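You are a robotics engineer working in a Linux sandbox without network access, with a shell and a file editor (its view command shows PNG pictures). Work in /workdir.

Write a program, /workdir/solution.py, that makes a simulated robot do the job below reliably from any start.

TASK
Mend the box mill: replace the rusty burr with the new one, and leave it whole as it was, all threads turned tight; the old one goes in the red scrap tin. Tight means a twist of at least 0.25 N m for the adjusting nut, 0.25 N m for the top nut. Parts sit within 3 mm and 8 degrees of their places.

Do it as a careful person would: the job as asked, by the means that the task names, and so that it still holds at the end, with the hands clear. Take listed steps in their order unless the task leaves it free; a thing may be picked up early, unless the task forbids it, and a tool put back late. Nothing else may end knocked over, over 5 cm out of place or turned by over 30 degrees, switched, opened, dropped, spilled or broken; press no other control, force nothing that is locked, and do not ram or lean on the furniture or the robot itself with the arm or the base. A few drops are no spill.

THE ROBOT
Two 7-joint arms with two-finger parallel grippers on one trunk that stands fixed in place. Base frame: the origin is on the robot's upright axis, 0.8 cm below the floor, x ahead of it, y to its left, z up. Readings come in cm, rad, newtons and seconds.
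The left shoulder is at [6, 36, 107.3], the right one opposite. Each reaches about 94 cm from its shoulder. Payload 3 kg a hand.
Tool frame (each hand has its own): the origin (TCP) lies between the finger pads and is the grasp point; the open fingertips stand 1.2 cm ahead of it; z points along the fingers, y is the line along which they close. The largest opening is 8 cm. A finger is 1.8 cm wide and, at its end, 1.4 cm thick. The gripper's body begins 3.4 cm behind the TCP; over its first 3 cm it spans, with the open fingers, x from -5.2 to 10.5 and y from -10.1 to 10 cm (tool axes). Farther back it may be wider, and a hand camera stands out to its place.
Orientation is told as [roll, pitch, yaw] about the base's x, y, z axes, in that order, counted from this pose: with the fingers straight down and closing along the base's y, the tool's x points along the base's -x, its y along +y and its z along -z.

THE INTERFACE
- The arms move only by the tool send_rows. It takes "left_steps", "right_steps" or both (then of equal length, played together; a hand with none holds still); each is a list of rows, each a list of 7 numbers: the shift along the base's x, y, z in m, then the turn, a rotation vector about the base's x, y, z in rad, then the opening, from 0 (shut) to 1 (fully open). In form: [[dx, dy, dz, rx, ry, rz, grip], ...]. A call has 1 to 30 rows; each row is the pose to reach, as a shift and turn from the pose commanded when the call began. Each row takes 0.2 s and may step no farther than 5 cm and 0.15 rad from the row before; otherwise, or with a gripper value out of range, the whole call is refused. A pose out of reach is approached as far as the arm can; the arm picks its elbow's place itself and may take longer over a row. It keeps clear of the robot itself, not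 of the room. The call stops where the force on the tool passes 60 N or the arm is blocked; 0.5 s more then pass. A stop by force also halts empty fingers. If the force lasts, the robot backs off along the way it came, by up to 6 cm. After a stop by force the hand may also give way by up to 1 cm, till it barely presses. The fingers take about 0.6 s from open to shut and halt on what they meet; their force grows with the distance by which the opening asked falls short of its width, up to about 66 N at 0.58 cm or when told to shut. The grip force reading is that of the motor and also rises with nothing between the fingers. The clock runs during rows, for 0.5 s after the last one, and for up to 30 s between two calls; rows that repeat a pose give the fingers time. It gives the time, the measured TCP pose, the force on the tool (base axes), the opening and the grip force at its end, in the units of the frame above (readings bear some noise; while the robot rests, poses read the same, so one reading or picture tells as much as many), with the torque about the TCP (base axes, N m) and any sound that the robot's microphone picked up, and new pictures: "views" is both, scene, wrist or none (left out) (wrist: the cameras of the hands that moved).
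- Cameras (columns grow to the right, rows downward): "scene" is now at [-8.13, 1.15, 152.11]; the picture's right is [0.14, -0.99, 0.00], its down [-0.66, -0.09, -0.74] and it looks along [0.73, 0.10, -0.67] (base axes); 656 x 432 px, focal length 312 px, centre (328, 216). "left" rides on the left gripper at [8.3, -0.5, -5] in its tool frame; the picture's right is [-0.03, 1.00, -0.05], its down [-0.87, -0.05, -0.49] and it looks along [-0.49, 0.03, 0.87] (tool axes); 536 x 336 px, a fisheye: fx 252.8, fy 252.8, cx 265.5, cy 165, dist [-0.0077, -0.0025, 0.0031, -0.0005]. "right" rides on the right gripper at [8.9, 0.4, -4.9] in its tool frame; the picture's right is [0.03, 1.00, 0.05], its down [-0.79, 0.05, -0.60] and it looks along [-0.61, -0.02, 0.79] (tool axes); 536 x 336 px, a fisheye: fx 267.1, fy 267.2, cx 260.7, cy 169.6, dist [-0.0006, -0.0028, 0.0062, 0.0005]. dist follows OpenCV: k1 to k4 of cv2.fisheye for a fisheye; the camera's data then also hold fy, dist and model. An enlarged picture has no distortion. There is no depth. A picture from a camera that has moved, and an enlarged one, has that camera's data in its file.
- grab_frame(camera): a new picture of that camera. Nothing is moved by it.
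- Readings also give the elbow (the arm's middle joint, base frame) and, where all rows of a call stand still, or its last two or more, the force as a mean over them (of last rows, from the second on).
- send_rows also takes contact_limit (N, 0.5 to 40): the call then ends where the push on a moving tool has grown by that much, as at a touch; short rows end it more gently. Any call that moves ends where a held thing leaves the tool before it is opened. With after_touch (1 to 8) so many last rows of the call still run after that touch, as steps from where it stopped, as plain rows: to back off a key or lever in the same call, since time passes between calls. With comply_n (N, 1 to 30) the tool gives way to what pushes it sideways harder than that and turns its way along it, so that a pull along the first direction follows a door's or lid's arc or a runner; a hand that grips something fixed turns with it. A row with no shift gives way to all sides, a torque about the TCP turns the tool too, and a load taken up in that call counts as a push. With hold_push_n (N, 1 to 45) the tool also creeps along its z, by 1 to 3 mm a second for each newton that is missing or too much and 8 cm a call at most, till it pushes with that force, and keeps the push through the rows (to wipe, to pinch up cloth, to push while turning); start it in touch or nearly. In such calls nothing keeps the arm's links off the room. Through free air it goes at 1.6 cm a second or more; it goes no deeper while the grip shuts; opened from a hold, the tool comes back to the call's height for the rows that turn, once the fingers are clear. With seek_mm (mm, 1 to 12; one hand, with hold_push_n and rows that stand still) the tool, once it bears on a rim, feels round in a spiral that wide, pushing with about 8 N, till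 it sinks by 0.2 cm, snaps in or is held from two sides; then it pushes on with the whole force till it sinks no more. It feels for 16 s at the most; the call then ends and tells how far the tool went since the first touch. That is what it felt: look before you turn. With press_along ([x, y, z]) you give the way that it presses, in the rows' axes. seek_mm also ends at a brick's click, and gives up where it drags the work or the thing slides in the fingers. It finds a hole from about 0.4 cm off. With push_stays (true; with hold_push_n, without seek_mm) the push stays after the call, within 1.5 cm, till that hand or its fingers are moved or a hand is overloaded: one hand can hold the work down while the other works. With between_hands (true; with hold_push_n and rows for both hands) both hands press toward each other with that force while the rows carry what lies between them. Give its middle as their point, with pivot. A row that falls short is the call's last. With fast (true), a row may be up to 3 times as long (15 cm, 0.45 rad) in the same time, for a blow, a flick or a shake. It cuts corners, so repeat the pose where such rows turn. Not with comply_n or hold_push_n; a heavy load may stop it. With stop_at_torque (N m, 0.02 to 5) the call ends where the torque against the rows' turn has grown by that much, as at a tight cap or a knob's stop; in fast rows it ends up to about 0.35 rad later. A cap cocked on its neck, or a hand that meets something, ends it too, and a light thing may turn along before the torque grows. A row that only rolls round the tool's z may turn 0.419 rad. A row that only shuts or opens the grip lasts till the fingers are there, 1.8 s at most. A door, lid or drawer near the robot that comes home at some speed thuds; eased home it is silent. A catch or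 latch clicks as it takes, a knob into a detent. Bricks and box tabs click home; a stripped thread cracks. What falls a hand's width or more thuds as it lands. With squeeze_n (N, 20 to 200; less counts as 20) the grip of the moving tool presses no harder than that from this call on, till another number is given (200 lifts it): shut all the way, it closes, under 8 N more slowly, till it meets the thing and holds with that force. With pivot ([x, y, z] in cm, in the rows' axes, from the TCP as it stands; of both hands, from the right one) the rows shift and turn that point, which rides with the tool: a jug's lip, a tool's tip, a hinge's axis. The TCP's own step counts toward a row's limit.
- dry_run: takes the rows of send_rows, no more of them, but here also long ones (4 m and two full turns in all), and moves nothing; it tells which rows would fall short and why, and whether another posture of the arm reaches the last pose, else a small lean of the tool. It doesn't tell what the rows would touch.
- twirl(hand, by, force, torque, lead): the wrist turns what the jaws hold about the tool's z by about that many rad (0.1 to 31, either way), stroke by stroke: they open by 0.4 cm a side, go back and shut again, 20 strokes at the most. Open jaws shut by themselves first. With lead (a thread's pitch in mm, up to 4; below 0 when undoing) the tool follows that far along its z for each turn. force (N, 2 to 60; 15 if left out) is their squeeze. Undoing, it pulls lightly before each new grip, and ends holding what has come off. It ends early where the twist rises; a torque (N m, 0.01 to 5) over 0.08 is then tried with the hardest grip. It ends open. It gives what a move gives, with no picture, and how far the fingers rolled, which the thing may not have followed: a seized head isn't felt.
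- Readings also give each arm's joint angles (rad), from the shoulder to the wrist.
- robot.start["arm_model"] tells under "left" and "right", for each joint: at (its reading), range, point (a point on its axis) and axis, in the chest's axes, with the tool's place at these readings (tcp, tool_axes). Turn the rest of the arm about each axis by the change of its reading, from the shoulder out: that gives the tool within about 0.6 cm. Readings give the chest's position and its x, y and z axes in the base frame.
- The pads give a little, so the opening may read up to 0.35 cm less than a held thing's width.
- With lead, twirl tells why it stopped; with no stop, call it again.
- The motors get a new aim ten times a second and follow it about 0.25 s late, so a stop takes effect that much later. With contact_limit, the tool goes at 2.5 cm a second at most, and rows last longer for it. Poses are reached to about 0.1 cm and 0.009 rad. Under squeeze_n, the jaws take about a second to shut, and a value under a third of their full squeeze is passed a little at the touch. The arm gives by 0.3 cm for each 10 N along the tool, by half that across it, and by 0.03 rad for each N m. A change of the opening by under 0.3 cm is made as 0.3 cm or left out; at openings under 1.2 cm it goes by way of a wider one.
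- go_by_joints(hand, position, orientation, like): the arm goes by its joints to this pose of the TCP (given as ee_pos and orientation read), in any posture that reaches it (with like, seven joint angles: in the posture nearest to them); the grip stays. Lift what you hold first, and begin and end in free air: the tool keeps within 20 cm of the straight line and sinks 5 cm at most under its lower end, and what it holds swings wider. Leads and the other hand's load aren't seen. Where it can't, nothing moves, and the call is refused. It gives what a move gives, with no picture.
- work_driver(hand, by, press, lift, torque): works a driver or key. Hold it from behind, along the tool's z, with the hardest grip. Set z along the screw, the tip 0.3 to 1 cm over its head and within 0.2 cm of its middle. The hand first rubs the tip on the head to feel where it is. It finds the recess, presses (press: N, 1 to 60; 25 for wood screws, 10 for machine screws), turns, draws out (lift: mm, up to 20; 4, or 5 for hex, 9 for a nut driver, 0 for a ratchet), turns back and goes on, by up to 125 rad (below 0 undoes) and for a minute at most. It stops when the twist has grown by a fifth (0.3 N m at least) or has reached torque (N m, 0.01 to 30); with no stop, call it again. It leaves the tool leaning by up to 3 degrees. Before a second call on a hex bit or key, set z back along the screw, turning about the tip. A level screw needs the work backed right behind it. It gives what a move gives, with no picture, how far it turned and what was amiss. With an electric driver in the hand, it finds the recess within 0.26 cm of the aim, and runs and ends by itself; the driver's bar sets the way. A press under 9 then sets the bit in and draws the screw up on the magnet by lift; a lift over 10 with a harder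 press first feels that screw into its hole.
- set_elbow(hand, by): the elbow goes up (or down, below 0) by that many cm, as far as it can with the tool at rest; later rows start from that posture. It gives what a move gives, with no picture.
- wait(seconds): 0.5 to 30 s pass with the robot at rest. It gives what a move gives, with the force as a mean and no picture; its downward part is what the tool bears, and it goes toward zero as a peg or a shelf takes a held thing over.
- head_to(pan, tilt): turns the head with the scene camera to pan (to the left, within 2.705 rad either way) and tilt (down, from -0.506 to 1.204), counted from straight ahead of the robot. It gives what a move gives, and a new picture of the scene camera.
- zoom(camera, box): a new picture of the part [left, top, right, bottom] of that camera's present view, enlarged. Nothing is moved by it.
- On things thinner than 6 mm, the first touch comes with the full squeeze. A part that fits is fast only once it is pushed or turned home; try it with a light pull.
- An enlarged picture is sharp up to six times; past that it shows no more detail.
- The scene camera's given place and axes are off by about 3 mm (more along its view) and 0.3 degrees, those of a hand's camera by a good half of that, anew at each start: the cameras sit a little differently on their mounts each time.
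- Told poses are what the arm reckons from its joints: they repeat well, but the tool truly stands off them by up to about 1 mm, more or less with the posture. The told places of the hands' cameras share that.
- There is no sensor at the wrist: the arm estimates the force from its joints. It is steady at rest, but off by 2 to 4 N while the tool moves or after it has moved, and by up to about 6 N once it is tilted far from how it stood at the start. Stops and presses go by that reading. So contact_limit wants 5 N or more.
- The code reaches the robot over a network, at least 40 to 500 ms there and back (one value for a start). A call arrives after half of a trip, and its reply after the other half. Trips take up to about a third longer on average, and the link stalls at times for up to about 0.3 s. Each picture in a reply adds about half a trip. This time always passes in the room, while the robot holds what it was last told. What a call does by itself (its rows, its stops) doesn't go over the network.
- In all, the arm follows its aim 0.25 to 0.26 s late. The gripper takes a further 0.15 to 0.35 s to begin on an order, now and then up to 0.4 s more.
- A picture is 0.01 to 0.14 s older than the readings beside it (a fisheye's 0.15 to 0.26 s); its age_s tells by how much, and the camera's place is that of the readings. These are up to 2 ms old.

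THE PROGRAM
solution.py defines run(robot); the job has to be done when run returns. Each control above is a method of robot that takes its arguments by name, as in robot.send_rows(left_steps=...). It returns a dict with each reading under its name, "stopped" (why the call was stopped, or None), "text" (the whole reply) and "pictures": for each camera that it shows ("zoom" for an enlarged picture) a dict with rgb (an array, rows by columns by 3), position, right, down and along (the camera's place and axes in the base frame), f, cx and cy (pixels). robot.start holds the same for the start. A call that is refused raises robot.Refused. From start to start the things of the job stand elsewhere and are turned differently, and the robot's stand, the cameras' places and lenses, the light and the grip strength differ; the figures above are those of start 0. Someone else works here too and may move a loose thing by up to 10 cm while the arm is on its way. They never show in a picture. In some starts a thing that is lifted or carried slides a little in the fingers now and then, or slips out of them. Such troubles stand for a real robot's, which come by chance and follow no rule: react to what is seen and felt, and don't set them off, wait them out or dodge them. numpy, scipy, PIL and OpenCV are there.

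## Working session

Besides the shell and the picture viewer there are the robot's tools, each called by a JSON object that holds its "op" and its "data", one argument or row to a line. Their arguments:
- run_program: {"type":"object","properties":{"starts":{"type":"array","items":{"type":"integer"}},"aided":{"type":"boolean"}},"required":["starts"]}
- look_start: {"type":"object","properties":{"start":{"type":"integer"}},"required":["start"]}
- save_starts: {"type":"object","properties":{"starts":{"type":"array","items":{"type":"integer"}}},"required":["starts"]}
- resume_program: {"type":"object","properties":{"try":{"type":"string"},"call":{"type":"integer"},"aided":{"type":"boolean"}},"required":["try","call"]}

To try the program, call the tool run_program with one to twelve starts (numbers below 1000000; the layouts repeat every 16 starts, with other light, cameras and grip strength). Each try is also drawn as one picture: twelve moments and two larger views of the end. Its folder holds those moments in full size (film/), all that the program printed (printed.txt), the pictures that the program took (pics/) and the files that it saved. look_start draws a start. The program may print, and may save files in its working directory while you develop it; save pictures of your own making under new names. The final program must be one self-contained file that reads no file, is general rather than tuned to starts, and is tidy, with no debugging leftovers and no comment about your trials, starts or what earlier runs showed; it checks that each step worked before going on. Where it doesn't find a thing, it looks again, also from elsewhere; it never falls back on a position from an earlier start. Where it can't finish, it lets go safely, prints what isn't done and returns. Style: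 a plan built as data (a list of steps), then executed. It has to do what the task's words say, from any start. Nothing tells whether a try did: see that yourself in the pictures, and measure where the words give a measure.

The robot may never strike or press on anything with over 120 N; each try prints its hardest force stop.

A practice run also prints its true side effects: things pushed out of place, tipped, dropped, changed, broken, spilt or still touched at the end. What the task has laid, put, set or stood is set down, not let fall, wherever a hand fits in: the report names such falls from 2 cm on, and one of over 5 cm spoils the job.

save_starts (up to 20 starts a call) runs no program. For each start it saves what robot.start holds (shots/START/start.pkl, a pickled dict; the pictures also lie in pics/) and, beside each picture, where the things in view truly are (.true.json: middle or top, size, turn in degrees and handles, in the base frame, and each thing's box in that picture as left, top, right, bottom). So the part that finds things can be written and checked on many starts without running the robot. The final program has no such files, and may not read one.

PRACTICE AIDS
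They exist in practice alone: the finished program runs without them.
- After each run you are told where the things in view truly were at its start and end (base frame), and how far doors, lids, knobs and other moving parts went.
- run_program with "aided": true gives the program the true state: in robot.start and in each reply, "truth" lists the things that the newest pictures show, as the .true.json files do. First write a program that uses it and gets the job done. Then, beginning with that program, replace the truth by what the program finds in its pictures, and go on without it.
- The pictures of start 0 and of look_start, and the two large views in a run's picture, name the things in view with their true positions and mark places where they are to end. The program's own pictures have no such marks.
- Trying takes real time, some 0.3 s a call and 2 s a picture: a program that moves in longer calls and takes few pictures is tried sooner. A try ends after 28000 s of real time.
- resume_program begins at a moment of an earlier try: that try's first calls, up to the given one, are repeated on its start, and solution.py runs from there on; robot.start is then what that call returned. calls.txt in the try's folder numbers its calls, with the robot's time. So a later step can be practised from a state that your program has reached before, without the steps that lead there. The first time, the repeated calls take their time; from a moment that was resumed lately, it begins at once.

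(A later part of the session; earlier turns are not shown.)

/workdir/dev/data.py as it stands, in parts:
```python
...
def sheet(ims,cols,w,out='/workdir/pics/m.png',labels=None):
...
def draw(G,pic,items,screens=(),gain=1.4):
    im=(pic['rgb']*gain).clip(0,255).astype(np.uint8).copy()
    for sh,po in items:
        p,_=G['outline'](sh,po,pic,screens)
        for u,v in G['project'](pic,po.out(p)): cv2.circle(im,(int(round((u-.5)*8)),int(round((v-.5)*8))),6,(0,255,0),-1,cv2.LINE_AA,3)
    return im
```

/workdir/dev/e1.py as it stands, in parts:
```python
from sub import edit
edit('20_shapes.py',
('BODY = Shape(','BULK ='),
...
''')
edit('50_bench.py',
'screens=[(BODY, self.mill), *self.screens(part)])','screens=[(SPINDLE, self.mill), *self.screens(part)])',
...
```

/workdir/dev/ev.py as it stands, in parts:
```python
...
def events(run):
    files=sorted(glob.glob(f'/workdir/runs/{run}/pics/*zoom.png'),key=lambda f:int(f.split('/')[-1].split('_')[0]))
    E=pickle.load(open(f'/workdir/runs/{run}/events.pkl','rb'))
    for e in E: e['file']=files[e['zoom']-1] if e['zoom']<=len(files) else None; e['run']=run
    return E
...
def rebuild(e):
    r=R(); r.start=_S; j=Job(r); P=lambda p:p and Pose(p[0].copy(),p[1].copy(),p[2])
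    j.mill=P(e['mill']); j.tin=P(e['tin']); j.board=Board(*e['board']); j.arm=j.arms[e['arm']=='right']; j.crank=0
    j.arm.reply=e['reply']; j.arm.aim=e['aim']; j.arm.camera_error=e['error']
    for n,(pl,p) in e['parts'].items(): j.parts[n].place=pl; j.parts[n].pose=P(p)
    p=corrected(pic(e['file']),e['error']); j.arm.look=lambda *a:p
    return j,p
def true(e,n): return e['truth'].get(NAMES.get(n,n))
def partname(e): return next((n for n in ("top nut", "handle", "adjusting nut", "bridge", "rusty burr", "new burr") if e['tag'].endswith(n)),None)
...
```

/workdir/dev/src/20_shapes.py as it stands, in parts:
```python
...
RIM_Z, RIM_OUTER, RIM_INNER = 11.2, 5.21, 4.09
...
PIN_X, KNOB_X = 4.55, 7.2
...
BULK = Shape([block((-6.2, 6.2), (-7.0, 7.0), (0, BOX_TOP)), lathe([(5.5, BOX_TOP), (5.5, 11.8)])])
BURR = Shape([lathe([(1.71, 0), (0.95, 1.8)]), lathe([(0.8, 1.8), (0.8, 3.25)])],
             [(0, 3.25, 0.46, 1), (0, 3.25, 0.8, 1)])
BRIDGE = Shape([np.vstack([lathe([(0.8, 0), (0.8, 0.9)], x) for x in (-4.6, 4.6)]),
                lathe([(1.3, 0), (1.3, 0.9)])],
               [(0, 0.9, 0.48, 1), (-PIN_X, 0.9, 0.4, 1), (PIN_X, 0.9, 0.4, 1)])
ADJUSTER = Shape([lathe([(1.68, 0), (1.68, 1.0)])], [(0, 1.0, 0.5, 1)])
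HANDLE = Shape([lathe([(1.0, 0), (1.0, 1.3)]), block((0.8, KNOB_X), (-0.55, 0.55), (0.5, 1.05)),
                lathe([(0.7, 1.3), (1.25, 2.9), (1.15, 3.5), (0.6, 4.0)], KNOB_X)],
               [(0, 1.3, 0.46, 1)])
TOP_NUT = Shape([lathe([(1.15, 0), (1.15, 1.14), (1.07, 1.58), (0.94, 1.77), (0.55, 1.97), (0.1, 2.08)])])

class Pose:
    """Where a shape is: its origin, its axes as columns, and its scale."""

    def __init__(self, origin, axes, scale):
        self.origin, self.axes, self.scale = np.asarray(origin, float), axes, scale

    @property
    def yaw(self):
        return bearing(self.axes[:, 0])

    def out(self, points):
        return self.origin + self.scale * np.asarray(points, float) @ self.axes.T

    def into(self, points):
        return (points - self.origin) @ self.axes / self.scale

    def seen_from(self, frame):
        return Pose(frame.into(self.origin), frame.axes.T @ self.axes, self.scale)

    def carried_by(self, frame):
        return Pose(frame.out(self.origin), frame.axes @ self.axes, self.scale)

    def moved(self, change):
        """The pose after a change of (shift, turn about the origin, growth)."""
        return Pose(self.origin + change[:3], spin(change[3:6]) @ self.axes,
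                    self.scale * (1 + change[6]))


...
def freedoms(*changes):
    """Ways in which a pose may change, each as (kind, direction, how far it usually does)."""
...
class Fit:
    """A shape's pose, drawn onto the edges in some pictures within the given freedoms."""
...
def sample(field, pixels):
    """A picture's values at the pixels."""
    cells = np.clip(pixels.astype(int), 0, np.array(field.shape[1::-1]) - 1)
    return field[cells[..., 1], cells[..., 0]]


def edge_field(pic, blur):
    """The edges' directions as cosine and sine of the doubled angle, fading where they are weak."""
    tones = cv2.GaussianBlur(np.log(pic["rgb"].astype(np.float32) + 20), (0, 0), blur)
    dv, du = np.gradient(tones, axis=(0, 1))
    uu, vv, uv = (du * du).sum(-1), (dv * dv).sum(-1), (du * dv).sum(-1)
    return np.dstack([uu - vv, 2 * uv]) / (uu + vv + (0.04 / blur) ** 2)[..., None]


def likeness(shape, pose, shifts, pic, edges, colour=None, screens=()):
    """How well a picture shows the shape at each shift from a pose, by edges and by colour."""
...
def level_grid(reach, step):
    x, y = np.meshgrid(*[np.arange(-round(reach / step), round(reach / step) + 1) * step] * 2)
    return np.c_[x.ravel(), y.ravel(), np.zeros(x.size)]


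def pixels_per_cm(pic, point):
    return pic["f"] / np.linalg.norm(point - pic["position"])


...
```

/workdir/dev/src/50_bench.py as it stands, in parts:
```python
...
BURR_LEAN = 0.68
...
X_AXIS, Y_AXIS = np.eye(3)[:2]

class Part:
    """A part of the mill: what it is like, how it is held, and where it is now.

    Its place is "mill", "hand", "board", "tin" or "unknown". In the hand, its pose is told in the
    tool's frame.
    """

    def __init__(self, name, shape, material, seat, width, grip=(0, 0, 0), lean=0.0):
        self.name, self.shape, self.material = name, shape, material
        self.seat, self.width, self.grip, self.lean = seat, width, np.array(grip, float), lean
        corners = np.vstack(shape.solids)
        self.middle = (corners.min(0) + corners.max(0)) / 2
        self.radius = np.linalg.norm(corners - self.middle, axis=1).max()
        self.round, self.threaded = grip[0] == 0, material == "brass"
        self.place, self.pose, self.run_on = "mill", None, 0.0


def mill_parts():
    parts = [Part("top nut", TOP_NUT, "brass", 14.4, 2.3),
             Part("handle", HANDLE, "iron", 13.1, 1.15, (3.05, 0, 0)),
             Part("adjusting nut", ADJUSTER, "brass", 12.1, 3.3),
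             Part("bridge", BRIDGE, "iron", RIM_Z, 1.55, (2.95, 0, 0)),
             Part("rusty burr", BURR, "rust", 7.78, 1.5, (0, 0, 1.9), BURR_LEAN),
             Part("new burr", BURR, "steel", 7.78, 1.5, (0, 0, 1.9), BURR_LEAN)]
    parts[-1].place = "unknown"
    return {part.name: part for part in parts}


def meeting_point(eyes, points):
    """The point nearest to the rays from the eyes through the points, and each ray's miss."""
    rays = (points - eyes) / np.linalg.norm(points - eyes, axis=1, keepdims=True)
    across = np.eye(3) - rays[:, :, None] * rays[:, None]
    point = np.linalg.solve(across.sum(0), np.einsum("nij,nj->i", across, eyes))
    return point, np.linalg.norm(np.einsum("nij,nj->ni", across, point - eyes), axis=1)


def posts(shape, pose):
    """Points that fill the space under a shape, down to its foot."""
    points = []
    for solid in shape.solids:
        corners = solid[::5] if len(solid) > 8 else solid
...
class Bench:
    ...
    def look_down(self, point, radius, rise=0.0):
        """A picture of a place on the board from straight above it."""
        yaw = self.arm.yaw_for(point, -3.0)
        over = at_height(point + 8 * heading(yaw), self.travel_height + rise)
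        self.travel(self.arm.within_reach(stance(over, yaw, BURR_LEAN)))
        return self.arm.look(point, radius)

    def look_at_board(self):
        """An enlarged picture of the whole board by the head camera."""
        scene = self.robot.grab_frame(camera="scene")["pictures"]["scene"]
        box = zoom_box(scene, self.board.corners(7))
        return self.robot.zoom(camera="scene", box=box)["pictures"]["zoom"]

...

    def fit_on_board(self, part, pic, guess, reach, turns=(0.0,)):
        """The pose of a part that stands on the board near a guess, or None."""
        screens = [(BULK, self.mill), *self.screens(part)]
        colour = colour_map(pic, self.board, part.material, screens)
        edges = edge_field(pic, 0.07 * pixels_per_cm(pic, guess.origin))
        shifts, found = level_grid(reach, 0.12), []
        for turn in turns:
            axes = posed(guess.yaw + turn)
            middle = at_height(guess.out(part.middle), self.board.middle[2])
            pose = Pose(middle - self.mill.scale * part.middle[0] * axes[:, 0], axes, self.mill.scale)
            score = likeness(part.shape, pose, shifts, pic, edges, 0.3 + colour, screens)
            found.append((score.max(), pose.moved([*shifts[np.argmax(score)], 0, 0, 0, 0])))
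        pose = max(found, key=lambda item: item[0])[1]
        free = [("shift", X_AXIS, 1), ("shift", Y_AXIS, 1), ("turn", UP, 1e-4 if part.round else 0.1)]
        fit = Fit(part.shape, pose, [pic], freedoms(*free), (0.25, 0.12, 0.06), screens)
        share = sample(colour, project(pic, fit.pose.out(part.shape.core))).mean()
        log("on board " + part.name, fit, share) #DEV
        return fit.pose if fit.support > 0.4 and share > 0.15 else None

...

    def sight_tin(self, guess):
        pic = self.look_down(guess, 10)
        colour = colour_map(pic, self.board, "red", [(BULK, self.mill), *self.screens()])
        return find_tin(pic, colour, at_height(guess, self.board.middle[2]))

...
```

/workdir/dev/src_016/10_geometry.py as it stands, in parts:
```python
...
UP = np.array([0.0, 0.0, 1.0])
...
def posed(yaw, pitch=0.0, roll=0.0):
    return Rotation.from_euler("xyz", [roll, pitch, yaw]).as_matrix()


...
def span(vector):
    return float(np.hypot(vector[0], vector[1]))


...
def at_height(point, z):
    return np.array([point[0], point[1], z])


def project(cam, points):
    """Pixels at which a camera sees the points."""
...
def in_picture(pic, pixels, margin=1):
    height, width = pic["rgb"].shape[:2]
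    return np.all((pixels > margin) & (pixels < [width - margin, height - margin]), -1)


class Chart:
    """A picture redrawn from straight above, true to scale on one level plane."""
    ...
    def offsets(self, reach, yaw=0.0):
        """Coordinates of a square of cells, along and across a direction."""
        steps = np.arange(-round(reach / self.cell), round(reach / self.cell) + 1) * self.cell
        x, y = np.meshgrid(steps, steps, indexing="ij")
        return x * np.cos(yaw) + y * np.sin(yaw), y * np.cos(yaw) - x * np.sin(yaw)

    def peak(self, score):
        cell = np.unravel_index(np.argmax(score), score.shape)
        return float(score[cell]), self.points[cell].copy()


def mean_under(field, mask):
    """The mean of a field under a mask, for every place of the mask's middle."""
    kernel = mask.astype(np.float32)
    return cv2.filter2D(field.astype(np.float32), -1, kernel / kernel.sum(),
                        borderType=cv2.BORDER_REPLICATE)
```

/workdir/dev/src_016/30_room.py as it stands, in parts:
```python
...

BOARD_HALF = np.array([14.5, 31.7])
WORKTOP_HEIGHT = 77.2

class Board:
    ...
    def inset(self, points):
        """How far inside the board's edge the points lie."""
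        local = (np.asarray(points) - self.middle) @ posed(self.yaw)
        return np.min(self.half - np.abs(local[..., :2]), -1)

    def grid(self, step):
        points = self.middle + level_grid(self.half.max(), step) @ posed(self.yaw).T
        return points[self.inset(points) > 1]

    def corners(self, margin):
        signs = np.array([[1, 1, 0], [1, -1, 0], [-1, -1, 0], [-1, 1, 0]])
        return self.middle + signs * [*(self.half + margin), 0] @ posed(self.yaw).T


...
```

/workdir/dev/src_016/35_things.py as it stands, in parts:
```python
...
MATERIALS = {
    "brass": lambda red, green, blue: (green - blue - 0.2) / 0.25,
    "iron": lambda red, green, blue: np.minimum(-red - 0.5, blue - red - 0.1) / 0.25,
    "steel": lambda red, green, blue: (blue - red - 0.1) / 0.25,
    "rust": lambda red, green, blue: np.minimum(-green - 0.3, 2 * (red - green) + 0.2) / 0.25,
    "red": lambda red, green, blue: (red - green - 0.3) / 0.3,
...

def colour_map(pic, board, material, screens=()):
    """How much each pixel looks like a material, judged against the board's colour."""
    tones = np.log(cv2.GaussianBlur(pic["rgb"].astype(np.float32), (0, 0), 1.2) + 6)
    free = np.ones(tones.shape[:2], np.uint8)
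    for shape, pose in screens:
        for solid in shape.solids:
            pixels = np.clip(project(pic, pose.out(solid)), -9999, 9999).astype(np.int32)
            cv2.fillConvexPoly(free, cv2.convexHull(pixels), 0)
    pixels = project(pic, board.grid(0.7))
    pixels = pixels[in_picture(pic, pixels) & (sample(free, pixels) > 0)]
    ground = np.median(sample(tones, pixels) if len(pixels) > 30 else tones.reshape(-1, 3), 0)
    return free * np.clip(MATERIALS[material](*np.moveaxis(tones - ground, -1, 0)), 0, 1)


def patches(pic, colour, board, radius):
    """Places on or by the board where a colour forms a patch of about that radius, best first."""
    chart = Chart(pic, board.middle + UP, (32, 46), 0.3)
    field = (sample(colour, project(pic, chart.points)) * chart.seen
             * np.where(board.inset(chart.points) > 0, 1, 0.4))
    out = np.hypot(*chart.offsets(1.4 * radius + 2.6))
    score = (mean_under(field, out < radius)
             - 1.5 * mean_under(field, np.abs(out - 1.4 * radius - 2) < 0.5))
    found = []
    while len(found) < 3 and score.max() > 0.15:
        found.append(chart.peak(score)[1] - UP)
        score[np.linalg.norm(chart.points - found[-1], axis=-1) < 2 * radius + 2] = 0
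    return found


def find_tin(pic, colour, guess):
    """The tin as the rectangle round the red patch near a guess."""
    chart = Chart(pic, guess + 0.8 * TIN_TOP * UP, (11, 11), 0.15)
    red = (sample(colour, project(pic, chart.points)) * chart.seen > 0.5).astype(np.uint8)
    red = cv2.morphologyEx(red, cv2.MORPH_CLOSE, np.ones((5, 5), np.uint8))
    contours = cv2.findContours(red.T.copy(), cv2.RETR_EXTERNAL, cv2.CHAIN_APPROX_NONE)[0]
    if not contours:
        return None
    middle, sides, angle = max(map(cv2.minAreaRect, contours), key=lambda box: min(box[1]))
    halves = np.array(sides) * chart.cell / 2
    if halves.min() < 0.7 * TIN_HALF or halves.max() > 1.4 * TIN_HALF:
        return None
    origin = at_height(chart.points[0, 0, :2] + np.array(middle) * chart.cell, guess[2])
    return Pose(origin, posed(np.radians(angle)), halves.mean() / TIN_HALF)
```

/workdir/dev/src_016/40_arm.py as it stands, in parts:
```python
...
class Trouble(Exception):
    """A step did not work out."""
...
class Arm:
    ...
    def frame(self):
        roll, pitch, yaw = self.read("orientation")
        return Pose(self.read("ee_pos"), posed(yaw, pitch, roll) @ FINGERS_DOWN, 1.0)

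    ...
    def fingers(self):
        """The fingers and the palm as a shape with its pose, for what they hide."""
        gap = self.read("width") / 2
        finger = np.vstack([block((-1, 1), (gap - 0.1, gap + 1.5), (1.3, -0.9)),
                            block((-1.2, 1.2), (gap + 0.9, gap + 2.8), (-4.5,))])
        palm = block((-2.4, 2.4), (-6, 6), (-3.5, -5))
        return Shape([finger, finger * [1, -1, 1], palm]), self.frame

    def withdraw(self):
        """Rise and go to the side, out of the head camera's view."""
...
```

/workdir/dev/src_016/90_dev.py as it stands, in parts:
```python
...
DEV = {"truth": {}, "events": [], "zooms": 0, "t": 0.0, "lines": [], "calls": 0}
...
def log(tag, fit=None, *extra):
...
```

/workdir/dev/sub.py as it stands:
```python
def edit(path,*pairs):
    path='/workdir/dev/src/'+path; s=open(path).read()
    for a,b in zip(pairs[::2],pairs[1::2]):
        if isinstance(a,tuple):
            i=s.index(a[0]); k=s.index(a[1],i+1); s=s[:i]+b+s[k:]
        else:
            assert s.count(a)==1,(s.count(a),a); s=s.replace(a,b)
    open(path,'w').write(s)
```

View /workdir/pics/m.png

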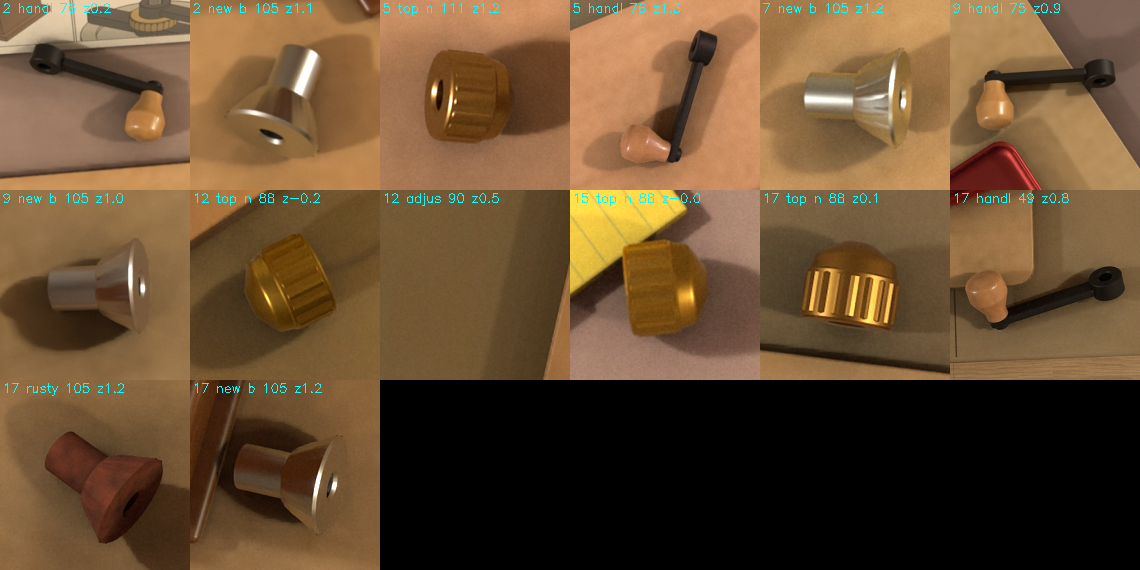

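```bash
cd /workdir/dev && cat > e2.py <<'E'
from sub import edit
edit('20_shapes.py',
'''             [(0, 3.25, 0.46, 1), (0, 3.25, 0.8, 1)])''','''             [(0, 3.25, 0.46, 1), (0, 3.25, 0.8, 1), (0, 0, 0.46, -1)])''')
edit('30_room.py',
'''BOARD_HALF = np.array([14.5, 31.7])
''','''BOARD_HALF, BOARD_THICKNESS = np.array([14.5, 31.7]), 1.2
''',
'''    def grid(self, step):''','''    def under(self, point):
        """The point of the board, or of the table beside it, that lies under a point."""
        return at_height(point, self.middle[2] - BOARD_THICKNESS * (self.inset(point) < -0.3))

    def grid(self, step):''')
edit('35_things.py',
('def colour_map','def find_tin'),
'''def colour_map(pic, board, material, screens=()):
    """How much each pixel looks like a material, judged against the board's colour.

    Bright steel mirrors what is round it, so sharp changes of brightness count for it as well.
    """
    tones = np.log(cv2.GaussianBlur(pic["rgb"].astype(np.float32), (0, 0), 1.2) + 6)
    free = np.ones(tones.shape[:2], np.uint8)
    for shape, pose in screens:
        for solid in shape.solids:
            pixels = np.clip(project(pic, pose.out(solid)), -9999, 9999).astype(np.int32)
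            cv2.fillConvexPoly(free, cv2.convexHull(pixels), 0)
    window = np.ones((int(0.2 * pixels_per_cm(pic, board.middle)) + 3,) * 2, np.uint8)
    free = cv2.erode(free, window, iterations=2)
    pixels = project(pic, board.grid(0.7))
    pixels = pixels[in_picture(pic, pixels) & (sample(free, pixels) > 0)]
    ground = np.median(sample(tones, pixels) if len(pixels) > 30 else tones.reshape(-1, 3), 0)
    look = np.clip(MATERIALS[material](*np.moveaxis(tones - ground, -1, 0)), 0, 1)
    if material == "steel":
        contrast = cv2.morphologyEx(tones.mean(-1), cv2.MORPH_GRADIENT, window)
        look = np.clip(look + 0.6 * np.clip((contrast - 0.2) / 0.2, 0, 1), 0, 1)
    return free * look


def patches(pic, colour, board, radius):
    """Places on or by the board where a colour forms a patch of about that radius, best first."""
    chart = Chart(pic, board.middle + UP, (32, 46), 0.3)
    field = (sample(colour, project(pic, chart.points)) * chart.seen
             * np.interp(board.inset(chart.points), [-8, -7, 0, 0.3], [0, 0.4, 0.4, 1]))
    out = np.hypot(*chart.offsets(1.4 * radius + 2.6))
    score = (mean_under(field, out < radius)
             - 1.5 * mean_under(field, np.abs(out - 1.4 * radius - 2) < 0.5))
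    found = []
    while len(found) < 4 and score.max() > 0.12:
        found.append(board.under(chart.peak(score)[1]))
        score[np.linalg.norm(chart.points - found[-1], axis=-1) < 2 * radius + 2] = 0
    return found


''')
edit('50_bench.py',
('class Part:','def meeting_point'),
'''class Part:
    """A part of the mill: what it is like, how it is held, and where it is now.

    It has two holds, each (x, z, width): the working hold, and one for when it lies awkwardly.
    Its place is "mill", "hand", "board", "tin" or "unknown". In the hand, its pose is told in the
    tool's frame.
    """

    def __init__(self, name, shape, material, seat, holds, fallen=(), lean=0.0):
        self.name, self.shape, self.material = name, shape, material
        self.seat, self.holds, self.hold, self.lean = seat, holds, holds[0], lean
        self.rests = [np.eye(3)] + [posed(0, *np.radians(tilts)) for tilts in fallen]
        self.corners = np.vstack(shape.solids)
        self.middle = (self.corners.min(0) + self.corners.max(0)) / 2
        self.radius = np.linalg.norm(self.corners - self.middle, axis=1).max()
        self.round, self.threaded = self.hold[0] == 0, material == "brass"
        self.place, self.pose, self.run_on = "mill", None, 0.0

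    def resting(self, point, axes, scale):
        """The pose in which the part lies with its middle over a point of a surface."""
        return Pose(point - scale * at_height(axes @ self.middle, (self.corners @ axes[2]).min()), axes, scale)

    def ways_to_lie(self):
        yaws = np.radians(np.arange(0, 180 if self.shape is BRIDGE else 360, 12 if self.round else 5))
        return [posed(yaw) @ rest for rest in self.rests
                for yaw in (yaws[:1] if self.round and rest is self.rests[0] else yaws)]


def mill_parts():
    burr = [(0, 1.9, 1.5), (0, 2.75, 1.5)], [(105, 0)], BURR_LEAN
    parts = [Part("top nut", TOP_NUT, "brass", 14.4, [(0, 0, 2.3), (0, 1.1, 2.3)], [(90, 0), (111, 0)]),
             Part("handle", HANDLE, "iron", 13.1, [(3.05, 0, 1.15), (KNOB_X, 3.0, 2.4)], [(0, 76), (0, -76)]),
             Part("adjusting nut", ADJUSTER, "brass", 12.1, [(0, 0, 3.3), (0, 0.9, 3.3)], [(90, 0)]),
             Part("bridge", BRIDGE, "iron", RIM_Z, [(2.95, 0, 1.55), (0, 0, 2.6)]),
             Part("rusty burr", BURR, "rust", 7.78, *burr),
             Part("new burr", BURR, "steel", 7.78, *burr)]
    parts[-1].place = "unknown"
    return {part.name: part for part in parts}


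''',
('    def fit_on_board','    def sight_tin'),
'''    def colour_of(self, part, pic):
        return colour_map(pic, self.board, part.material, [(BULK, self.mill), *self.screens(part)])

    def matches(self, part, pic, spot, reach, ways):
        """For each way to lie, the place near a spot where a part best matches a picture.

        Gives scores and poses, the best first.
        """
        screens, fine = [(BULK, self.mill), *self.screens(part)], pixels_per_cm(pic, spot)
        edges, colour = edge_field(pic, max(1.0, 0.07 * fine)), 0.7 + 0.3 * self.colour_of(part, pic)
        shifts, found = level_grid(reach, max(0.12, 2 / fine)), []
        for axes in ways:
            pose = part.resting(self.board.under(spot), axes, self.mill.scale)
            score = likeness(part.shape, pose, shifts, pic, edges, colour, screens)
            point = self.board.under(spot + shifts[np.argmax(score)])
            found.append((score.max(), part.resting(point, axes, self.mill.scale)))
        return sorted(found, key=lambda item: -item[0])

    def fit_on_board(self, part, pic, spot, reach, ways):
        """The pose of a part that lies near a spot in one of these ways, or None."""
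        screens, fits = [(BULK, self.mill), *self.screens(part)], []
        for _, pose in self.matches(part, pic, spot, reach, ways)[:4]:
            free = [("shift", X_AXIS, 1), ("shift", Y_AXIS, 1)]
            if not (part.round and pose.upright):
                free += [("turn", UP, 0.1)]
            if not pose.upright:
                free += [("turn", X_AXIS, 0.05), ("turn", Y_AXIS, 0.05)]
            fits.append(Fit(part.shape, pose, [pic], freedoms(*free), (0.25, 0.12, 0.06), screens))
        fit = max(fits, key=lambda item: item.support)
        share = sample(self.colour_of(part, pic), project(pic, fit.pose.out(part.shape.core))).mean()
        log("on board " + part.name, fit, share) #DEV
        return fit.pose if fit.support > 0.42 and share > 0.15 else None

    def views_of_board(self, near):
        """Pictures in which to look for a thing: round a place, then of all the board."""
        if near is None:
            yield self.overview
        else:
            yield self.look_down(self.board.under(near), 17, rise=7)
        self.arm.withdraw()
        yield self.look_at_board()
        for across, along in ((-5, 0), (-3, -20), (-3, 20), (8, -10), (8, 10)):
            point = self.board.middle + posed(self.board.yaw) @ [across, along, 0]
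            yield self.look_down(point, 19, rise=10)

    def likely_spots(self, part, pic):
        """Places where a picture of the board seems to show a part, the likeliest first."""
        found = [self.matches(part, pic, spot, part.radius / 2 + 0.8, part.ways_to_lie())[0]
                 for spot in patches(pic, self.colour_of(part, pic), self.board, 1.1)]
        log("spots", None, *[[score, *pose.out(part.middle)[:2]] for score, pose in found]) #DEV
        return [pose.out(part.middle) for score, pose in sorted(found, key=lambda item: -item[0])
                if score > 0.2]

    def search(self, part):
        """Find a part that lies somewhere on the board or close by it."""
        for pic in self.views_of_board(part.pose and part.pose.out(part.middle)):
            for spot in self.likely_spots(part, pic):
                close = self.look_down(spot, part.radius + 3.5)
                pose = self.fit_on_board(part, close, spot, 2.4, part.ways_to_lie())
                if pose:
                    part.place, part.pose = "board", pose
                    return
        raise Trouble(f"the {part.name} is not to be found")

''')
edit('20_shapes.py','''    def out(self, points):''','''    @property
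    def upright(self):
        return self.axes[2, 2] > 0.95

    def out(self, points):''')
E
python3 e2.py && cat > t_search.py <<'E'
from ev import *
from multiprocessing import Pool
def one(a):
    run,k=a; E=events(run); e=E[k]; n=partname(e); t=true(e,n); j,p=rebuild(e); DEV['job']=j; DEV['truth']=e['truth']; part=j.parts[n]; c=np.array(t['centre'])
    if not 70<c[2]<j.board.middle[2]+3: return
    t0=time.time(); sp=j.likely_spots(part,p); t1=time.time()-t0
    sc=sorted([float(x.split()[0]) for x in DEV['lines'][-1].split('|')[1].replace('[ ','[').split('[')[1:]],reverse=True)
    rank=[i for i,s in enumerate(sp) if span(s-c)<1.5]
    out=f"{run[-2:]} {n[:5]} tilt {t['tilt']} in {j.board.inset(c):.0f} seen {int(in_picture(p,project(p,c),5))} rank {rank} {sc} {t1:.0f}s"
    j,p=rebuild(E[k+1]); DEV['job']=j; t0=time.time()
    pose=j.fit_on_board(j.parts[n],p,c+[.7,-.6,0],2.4,part.ways_to_lie())
    return out+' || '+DEV['lines'][-1].split(n)[1].split('true')[0]+DEV['lines'][-1].split('|')[1]+f" {time.time()-t0:.0f}s"
jobs=[(r,k) for r in [f'021_start{s}' for s in (2,5,7,9,12,14,15,17)] for k,e in enumerate(events(r)) if e['tag'].startswith('wide')]
for o in sorted(filter(None,Pool(4).map(one,jobs)),key=lambda o:o[3:14]): print(o)
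E
nproc; OMP_NUM_THREADS=1 python3 t_search.py
```

```text
2
12 adjus tilt 90 in -2 seen 0 rank [] [] 0s ||  sup 0.53 yaw -87.4 tilt 88.6 err [ 0.49 -1.96  1.07]  0.0 1s
t2 bridg tilt 0 in 7 seen 1 rank [0, 2, 3] [0.82, 0.42, 0.35, 0.3] 5s ||  sup 0.49 yaw 4.4 tilt 0.0 err [ 0.   -0.03 -0.01]  1.0 2s
14 bridg tilt 180 in 10 seen 1 rank [0, 1, 2] [0.8, 0.37, 0.34] 4s ||  sup 0.63 yaw 10.6 tilt 0.0 err [0.04 0.06 0.  ]  1.0 2s
15 bridg tilt 0 in 10 seen 1 rank [0, 1, 2] [0.86, 0.82, 0.8] 4s ||  sup 0.49 yaw 54.1 tilt 0.0 err [ 0.02 -0.05  0.  ]  1.0 1s
15 bridg tilt 0 in 12 seen 1 rank [0, 1, 2] [0.74, 0.3, 0.3] 4s ||  sup 0.70 yaw 6.0 tilt 0.0 err [0.09 0.15 0.  ]  1.0 1s
17 bridg tilt 180 in 0 seen 1 rank [0, 1] [0.91, 0.62] 2s ||  sup 0.59 yaw 84.5 tilt 0.0 err [-0.01  0.05  0.  ]  1.0 1s
t2 handl tilt 76 in -7 seen 1 rank [0] [0.68] 6s ||  sup 0.56 yaw -117.2 tilt 81.1 err [ 0.12 -0.14 -0.09]  0.45 9s
t5 handl tilt 76 in 5 seen 1 rank [0, 1] [0.63, 0.53, 0.43, 0.4] 23s ||  sup 0.58 yaw 154.3 tilt 76.2 err [-0.15 -0.21  0.12]  0.89 9s
t9 handl tilt 75 in 2 seen 0 rank [] [0.39] 6s ||  sup 0.59 yaw 65.1 tilt 80.3 err [-0.06 -0.04  0.32]  0.72 7s
12 handl tilt 0 in 8 seen 1 rank [0, 1] [0.61, 0.6] 14s ||  sup 0.75 yaw -111.5 tilt 0.0 err [-0.04  0.03 -0.03]  0.93 7s
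17 handl tilt 49 in -1 seen 1 rank [] [] 0s ||  sup 0.43 yaw 93.3 tilt 0.0 err [-0.94  0.07  0.1 ]  0.84 8s
t2 new b tilt 0 in 3 seen 1 rank [0] [0.57, 0.26, 0.18, 0.18] 2s ||  sup 0.76 yaw 0.0 tilt 0.0 err [-0.08  0.04 -0.04]  0.83 1s
t2 new b tilt 0 in 8 seen 1 rank [0] [0.41, 0.33, 0.22, 0.13] 2s ||  sup 0.76 yaw 0.0 tilt 0.0 err [ 0.03  0.02 -0.04]  0.36 2s
t2 new b tilt 105 in 7 seen 1 rank [1] [0.28, 0.28, 0.26, 0.21] 2s ||  sup 0.53 yaw 145.7 tilt 104.4 err [-0.04 -0.03  0.18]  0.67 1s
t5 new b tilt 0 in 9 seen 1 rank [0] [0.52, 0.31, 0.3, 0.29] 2s ||  sup 0.79 yaw 0.0 tilt 0.0 err [ 0.01 -0.01  0.02]  0.76 1s
t7 new b tilt 0 in 6 seen 1 rank [0] [0.48, 0.35, 0.24, 0.18] 2s ||  sup 0.74 yaw 0.0 tilt 0.0 err [-0.   -0.05 -0.05]  0.74 1s
t7 new b tilt 105 in 5 seen 1 rank [2] [0.5, 0.46, 0.4, 0.28] 2s ||  sup 0.58 yaw -108.5 tilt 105.0 err [-0.05 -0.01  0.05]  0.86 1s
t9 new b tilt 0 in 14 seen 1 rank [0] [0.62, 0.34, 0.31, 0.22] 2s ||  sup 0.83 yaw 0.0 tilt 0.0 err [-0.11 -0.05  0.02]  0.78 1s
t9 new b tilt 0 in 13 seen 1 rank [0] [0.54, 0.49, 0.3, 0.28] 2s ||  sup 0.81 yaw 0.0 tilt 0.0 err [-0.04 -0.05  0.02]  0.71 1s
t9 new b tilt 105 in 10 seen 1 rank [0] [0.34, 0.33, 0.31, 0.23] 2s ||  sup 0.54 yaw -104.8 tilt 104.2 err [-0.1  -0.05  0.16]  0.62 2s
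12 new b tilt 0 in 1 seen 1 rank [] [0.31, 0.29, 0.28, 0.24] 2s ||  sup 0.47 yaw -51.0 tilt 106.6 err [ 2.74 -2.11 -0.41]  0.15 1s
14 new b tilt 0 in 7 seen 1 rank [0] [0.53, 0.51, 0.4, 0.38] 2s ||  sup 0.78 yaw 0.0 tilt 0.0 err [-0.02  0.02 -0.03]  0.88 1s
14 new b tilt 0 in 7 seen 1 rank [0] [0.59, 0.45, 0.39, 0.39] 2s ||  sup 0.72 yaw 0.0 tilt 0.0 err [ 0.05  0.   -0.03]  0.86 1s
14 new b tilt 0 in 7 seen 1 rank [0] [0.56, 0.38, 0.36, 0.36] 2s ||  sup 0.80 yaw 0.0 tilt 0.0 err [-0.02 -0.05 -0.03]  0.81 1s
17 new b tilt 105 in 5 seen 1 rank [1] [0.39, 0.34, 0.31, 0.29] 2s ||  sup 0.47 yaw 0.0 tilt 0.0 err [-0.55  0.87  0.51]  0.46 1s
17 rusty tilt 105 in 10 seen 1 rank [0] [0.7, 0.41, 0.39, 0.29] 2s ||  sup 0.68 yaw -106.6 tilt 104.6 err [-0.04 -0.03  0.12]  0.99 1s
t5 top n tilt 111 in 13 seen 1 rank [0] [0.66] 1s ||  sup 0.83 yaw 94.6 tilt 110.6 err [-0.09  0.05  0.  ]  0.92 2s
12 top n tilt 88 in -4 seen 0 rank [0] [0.63, 0.18] 1s ||  sup 0.80 yaw 88.8 tilt 89.5 err [-0.04  0.07  0.06]  0.93 2s
15 top n tilt 88 in -10 seen 0 rank [] [] 0s ||  sup 0.77 yaw 114.8 tilt 91.4 err [-0.03 -0.04 -0.02]  1.0 2s
17 top n tilt 88 in -2 seen 1 rank [0] [0.79] 0s ||  sup 0.70 yaw 0.0 tilt 0.0 err [ 0.04  0.16 -0.19]  0.82 1s
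```

```bash
cd /workdir/dev && cat > e3.py <<'E'
from sub import edit
edit('35_things.py',
('def colour_map','    pixels = project(pic, board.grid'),
'''def open_view(pic, screens):
    """The pixels that none of these things cover or border on."""
    free = np.ones(pic["rgb"].shape[:2], np.uint8)
    for shape, pose in screens:
        for solid in shape.solids:
            pixels = np.clip(project(pic, pose.out(solid)), -9999, 9999).astype(np.int32)
            cv2.fillConvexPoly(free, cv2.convexHull(pixels), 0)
    return cv2.erode(free, np.ones((11, 11), np.uint8))


def colour_map(pic, board, material, screens=()):
    """How much each pixel looks like a material, judged against the board's colour.

    Bright steel mirrors what is round it, so sharp changes of brightness count for it as well.
    """
    tones = np.log(cv2.GaussianBlur(pic["rgb"].astype(np.float32), (0, 0), 1.2) + 6)
    free = open_view(pic, screens)
''',
'''        contrast = cv2''','''        window = np.ones((int(0.2 * pixels_per_cm(pic, board.middle)) + 3,) * 2, np.uint8)
        contrast = cv2''')
edit('50_bench.py',
('        screens, fine = [(BULK','        shifts, found = level_grid(reach, max'),
'''        fine, free = pixels_per_cm(pic, spot), open_view(pic, [(BULK, self.mill), *self.screens(part)])
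        edges = edge_field(pic, max(1.0, 0.07 * fine)) * free[..., None]
        colour = 0.7 + 0.3 * self.colour_of(part, pic)
''',
'likeness(part.shape, pose, shifts, pic, edges, colour, screens)','likeness(part.shape, pose, shifts, pic, edges, colour)',
'        screens, fits = [(BULK, self.mill), *self.screens(part)], []\n','        fits = []\n',
'freedoms(*free), (0.25, 0.12, 0.06), screens))','freedoms(*free), (0.25, 0.12, 0.06)))',
'        log("on board " + part.name, fit, share) #DEV','        log("on board " + part.name, fit, share, [f.support for f in fits]) #DEV')
E
python3 e3.py; python3 - <<'E'
from ev import *
ims=[]
for s,n in ((5,'top nut'),(12,'top nut'),(15,'top nut'),(17,'top nut'),(17,'new burr'),(17,'rusty burr'),(7,'new burr'),(5,'handle')):
    e=[e for e in events(f'021_start{s}') if e['tag']=='close '+n][-3]; j,p=rebuild(e); DEV['job']=j; DEV['truth']=e['truth']; part=j.parts[n]; c=np.array(true(e,n)['centre'])
    pose=j.fit_on_board(part,p,c,1.5,[w for w in part.ways_to_lie() if w[2,2]<.9]); print(DEV['lines'][-1][10:])
    pose=Pose(*DEV['events'][-1]['fit']); im=draw(globals(),p,[(part.shape,pose)])
    u=project(p,c).astype(int); r=int((part.radius+.3)*pixels_per_cm(p,c)); ims.append(im[max(0,u[1]-r):u[1]+r,max(0,u[0]-r):u[0]+r])
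sheet(ims,4,290)
E
```

```text
on board top nut sup 0.80 yaw 94.7 tilt 110.5 err [-0.09  0.05  0.  ] true yaw -121.0 tilt 111 | 0.92 [0.8  0.78 0.55 0.66]
on board top nut sup 0.80 yaw 88.5 tilt 89.5 err [-0.04  0.08  0.06] true yaw -1.0 tilt 88 | 0.93 [0.8  0.52 0.43 0.44]
on board top nut sup 0.78 yaw 115.5 tilt 91.4 err [-0.03 -0.04 -0.02] true yaw -157.0 tilt 88 | 1.0 [0.76 0.48 0.57 0.78]
on board top nut sup 0.64 yaw -138.2 tilt 90.0 err [ 0.11  0.09 -0.08] true yaw 71.0 tilt 88 | 0.93 [0.64 0.63 0.55 0.47]
on board new burr sup 0.44 yaw -0.4 tilt 104.8 err [ 0.17 -0.16  0.11] true yaw 163.0 tilt 105 | 0.23 [0.44 0.38 0.39 0.33]
on board rusty burr sup 0.68 yaw -106.6 tilt 104.6 err [-0.04 -0.03  0.12] true yaw -10.0 tilt 105 | 0.99 [0.68 0.44 0.38 0.34]
on board new burr sup 0.58 yaw -108.5 tilt 105.0 err [-0.05 -0.01  0.05] true yaw -25.0 tilt 105 | 0.86 [0.42 0.58 0.33 0.36]
on board handle sup 0.59 yaw 154.3 tilt 76.2 err [-0.15 -0.21  0.12] true yaw 154.0 tilt 76 | 0.88 [0.59 0.35 0.46 0.29]
```

View /workdir/pics/m.png

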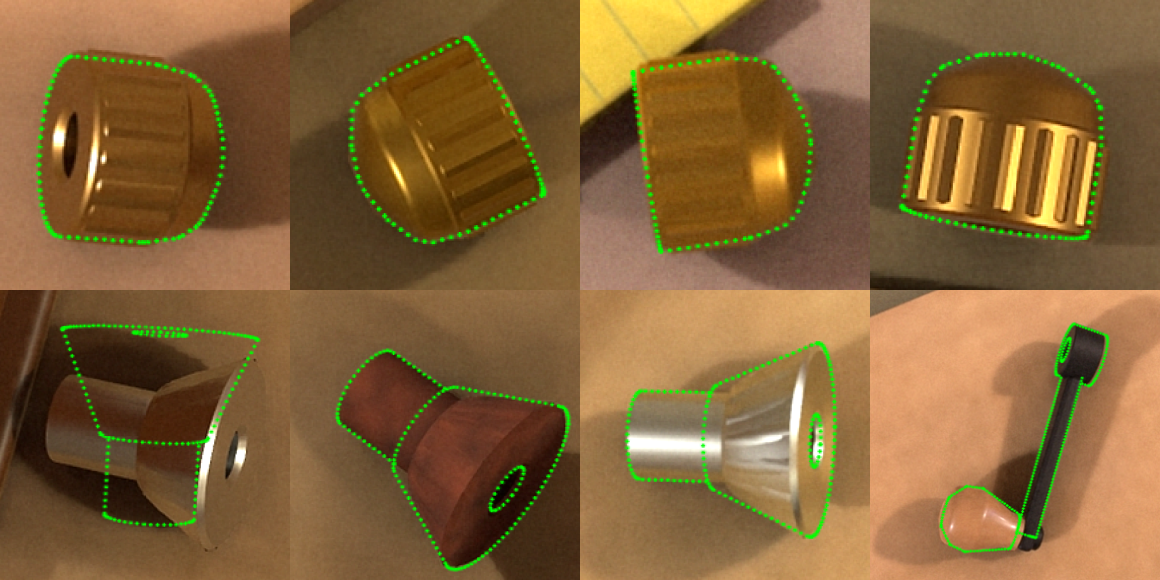

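```bash
cd /workdir/dev && cat > e4.py <<'E'
from sub import edit
edit('20_shapes.py',
'(0, 0, 0.46, -1)])','(0, 0, 0.46, -1), (0, 0, 1.68, -1)])',
'(0.55, 1.97), (0.1, 2.08)])])','(0.55, 1.97), (0.1, 2.08)])],\n                [(0, 0, 0.46, -1), (0, 0, 1.12, -1)])')
E
python3 e4.py; cat > t_near.py <<'E'
from ev import *
from multiprocessing import Pool
def one(a):
    run,k=a; e=events(run)[k]; n=partname(e); t=true(e,n); j,p=rebuild(e); DEV['job']=j; DEV['truth']=e['truth']; part=j.parts[n]; c=np.array(t['centre'])
    if not 70<c[2]<j.board.middle[2]+3 or not in_picture(p,project(p,c),60): return
    if not part.round and e['tag'].startswith('close'): return
    W=part.ways_to_lie(); r=[]
    for ways in ([W[:1],W[1:]] if part.round else [[posed(np.radians(t['yaw']+3))]]):
        j.fit_on_board(part,p,c+[.4,-.3,0],1.5,ways); l=DEV['lines'][-1]
        r+=[float(l.split('sup ')[1].split()[0]),span(Pose(*DEV['events'][-1]['fit']).out(part.middle)-c),float(l.split('|')[1].split()[0])]
    return n,t['tilt']>10,run[:3]+run[9:],k,np.round(r,2)
runs=[os.path.basename(r) for r in sorted(glob.glob('../runs/016*')+glob.glob('../runs/021*'))]
jobs=[(r,k) for r in runs for k,e in enumerate(events(r)) if e['tag'].startswith(('on board','close'))]
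O=list(filter(None,Pool(2).map(one,jobs)))
for n in sorted({o[0] for o in O}):
    A=np.array([o[4] for o in O if o[0]==n and not o[1]])
    if len(A): print(n,len(A),'upright: median',np.median(A,0),'min',A.min(0),'max',A.max(0))
    for o in O:
        if o[0]==n and (o[1] or o[4][0]<.5 or o[4][1]>.2 or len(o[4])>3 and o[4][3]>o[4][0]-.05): print('   ',*o[1:])
E
OMP_NUM_THREADS=1 python3 t_near.py
```

```text
adjusting nut 12 upright: median [0.85 0.05 1.   0.56 0.8  1.  ] min [0.77 0.02 0.8  0.45 0.56 0.84] max [0.98 0.14 1.   0.7  1.27 1.  ]
    True 02112 42 [0.19 1.06 0.   0.42 1.4  0.  ]
    True 02112 43 [0.15 1.37 0.   0.31 1.95 0.  ]
    True 02112 44 [0.1  1.74 0.   0.19 2.64 0.  ]
bridge 8 upright: median [0.55 0.11 1.  ] min [0.29 0.04 0.95] max [0.83 0.2  1.  ]
    False 0161 53 [0.33 0.16 1.  ]
    False 0163 59 [0.29 0.2  0.99]
    False 02115 49 [0.34 0.11 0.95]
handle 7 upright: median [0.69 0.07 0.72] min [0.36 0.03 0.67] max [0.81 0.25 1.  ]
    False 0166 77 [0.36 0.25 0.67]
new burr 85 upright: median [0.77 0.06 0.68 0.43 0.57 0.37] min [0.05 0.   0.   0.28 0.09 0.  ] max [0.87 2.39 0.89 0.69 1.99 0.77]
    False 02112 67 [0.08 1.98 0.   0.42 1.9  0.  ]
    False 02112 68 [0.05 1.08 0.   0.62 1.22 0.  ]
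    False 02112 69 [0.1  2.39 0.   0.45 1.99 0.  ]
    False 02112 71 [0.09 1.16 0.   0.63 0.75 0.  ]
    False 02115 62 [0.33 0.96 0.   0.45 0.92 0.  ]
    False 02115 65 [0.3  1.24 0.   0.52 1.64 0.  ]
    False 02115 68 [0.32 1.37 0.   0.48 1.63 0.  ]
    False 02115 71 [0.34 1.32 0.   0.55 1.55 0.  ]
    True 02117 64 [0.45 0.74 0.31 0.41 0.74 0.25]
    True 02117 65 [0.41 0.39 0.25 0.61 0.24 0.32]
    True 02117 66 [0.46 0.35 0.32 0.45 0.77 0.3 ]
    True 0212 87 [0.22 0.67 0.84 0.53 0.04 0.7 ]
    True 0212 88 [0.27 0.63 0.65 0.5  2.03 0.02]
    True 0212 89 [0.29 1.05 0.79 0.63 0.06 0.8 ]
    True 0217 55 [0.34 0.75 0.69 0.63 0.07 0.86]
    True 0217 56 [0.31 0.63 0.82 0.66 0.01 0.87]
    True 0217 57 [0.36 0.58 0.74 0.66 0.03 0.79]
    True 0219 63 [0.4  0.96 0.53 0.42 0.2  0.56]
    True 0219 64 [0.22 0.45 0.54 0.64 0.12 0.65]
    True 0219 65 [0.3  0.59 0.47 0.64 0.11 0.44]
    True 02117 57 [0.37 0.78 0.93 0.74 0.03 0.98]
    True 02117 58 [0.33 0.83 0.99 0.75 0.05 0.99]
    True 02117 59 [0.44 0.36 0.95 0.75 0.06 1.  ]
top nut 8 upright: median [0.78 0.1  1.   0.65 0.56 0.97] min [0.66 0.06 1.   0.6  0.19 0.87] max [0.88 0.16 1.   0.78 0.66 1.  ]
    False 01611 95 [0.71 0.06 1.   0.69 0.59 0.91]
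    False 01613 92 [0.69 0.16 1.   0.78 0.45 0.93]
    False 0163 102 [0.66 0.11 1.   0.63 0.66 1.  ]
    True 02112 17 [0.68 0.08 1.   0.82 0.09 0.93]
    True 02112 18 [0.74 0.21 1.   0.89 0.04 0.96]
    True 02112 19 [0.67 0.04 1.   0.67 0.12 0.9 ]
    True 02115 17 [0.55 0.04 1.   0.75 0.05 1.  ]
    True 02115 18 [0.55 0.08 1.   0.85 2.13 1.  ]
    True 02115 19 [0.53 0.17 1.   0.8  0.08 1.  ]
    True 02117 17 [0.7  0.16 0.82 0.69 0.11 0.94]
    True 02117 18 [0.52 0.12 1.   0.68 0.1  0.94]
    True 02117 19 [0.53 0.19 0.87 0.79 0.09 0.92]
    True 0215 17 [0.45 0.15 1.   0.9  0.1  0.92]
    True 0215 18 [0.48 0.33 0.88 0.79 0.12 0.93]
    True 0215 19 [0.65 0.29 1.   0.76 0.1  1.  ]
```

```bash
cd /workdir/dev && cat > e5.py <<'E'
from sub import edit
edit('50_bench.py',
'likeness(part.shape, pose, shifts, pic, edges, colour)','likeness(part.shape, pose, shifts, pic, edges, colour, fingers)',
'        shifts, found = level_grid(reach, max(0.12, 2 / fine)), []','        shifts, fingers, found = level_grid(reach, max(0.12, 2 / fine)), [self.arm.fingers()], []',
'''            fits.append(Fit(part.shape, pose, [pic], freedoms(*free), (0.25, 0.12, 0.06)))''',
'''            fits.append(Fit(part.shape, pose, [pic], freedoms(*free), (0.25, 0.12, 0.06), [self.arm.fingers()]))''')
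E
python3 e5.py; python3 - <<'E'
from ev import *
ims=[]
for r,k in (('021_start15',62),('016_start1',53),('016_start3',59),('016_start6',77)):
    e=events(r)[k]; n=partname(e); j,p=rebuild(e); DEV['job']=j; DEV['truth']=e['truth']; part=j.parts[n]; t=true(e,n); c=np.array(t['centre'])
    j.fit_on_board(part,p,c,1.5,[posed(np.radians(t['yaw']))]); print(DEV['lines'][-1][10:], j.board.inset(c))
    pose=Pose(*DEV['events'][-1]['fit']); ims+=[draw(globals(),p,[(part.shape,pose)],[j.arm.fingers()]),j.colour_of(part,p)*255]
sheet(ims,4,290)
E
```

```text
on board new burr sup 0.38 yaw -138.0 tilt 0.0 err [ 0.52  0.87 -0.01] true yaw -138.0 tilt 0 | 0.0 [0.38] 1.7948124707849828
on board bridge sup 0.71 yaw -58.5 tilt 0.0 err [ 0. -0.  0.] true yaw -58.0 tilt 0 | 0.99 [0.71] 7.411845313629453
on board bridge sup 0.57 yaw 110.4 tilt 0.0 err [ 0.04 -0.05 -0.03] true yaw 111.0 tilt 0 | 0.99 [0.57] 12.296336646164388
on board handle sup 0.66 yaw -110.5 tilt 0.0 err [0.06 0.08 0.01] true yaw -110.0 tilt 0 | 0.73 [0.66] 8.97622678309531
```

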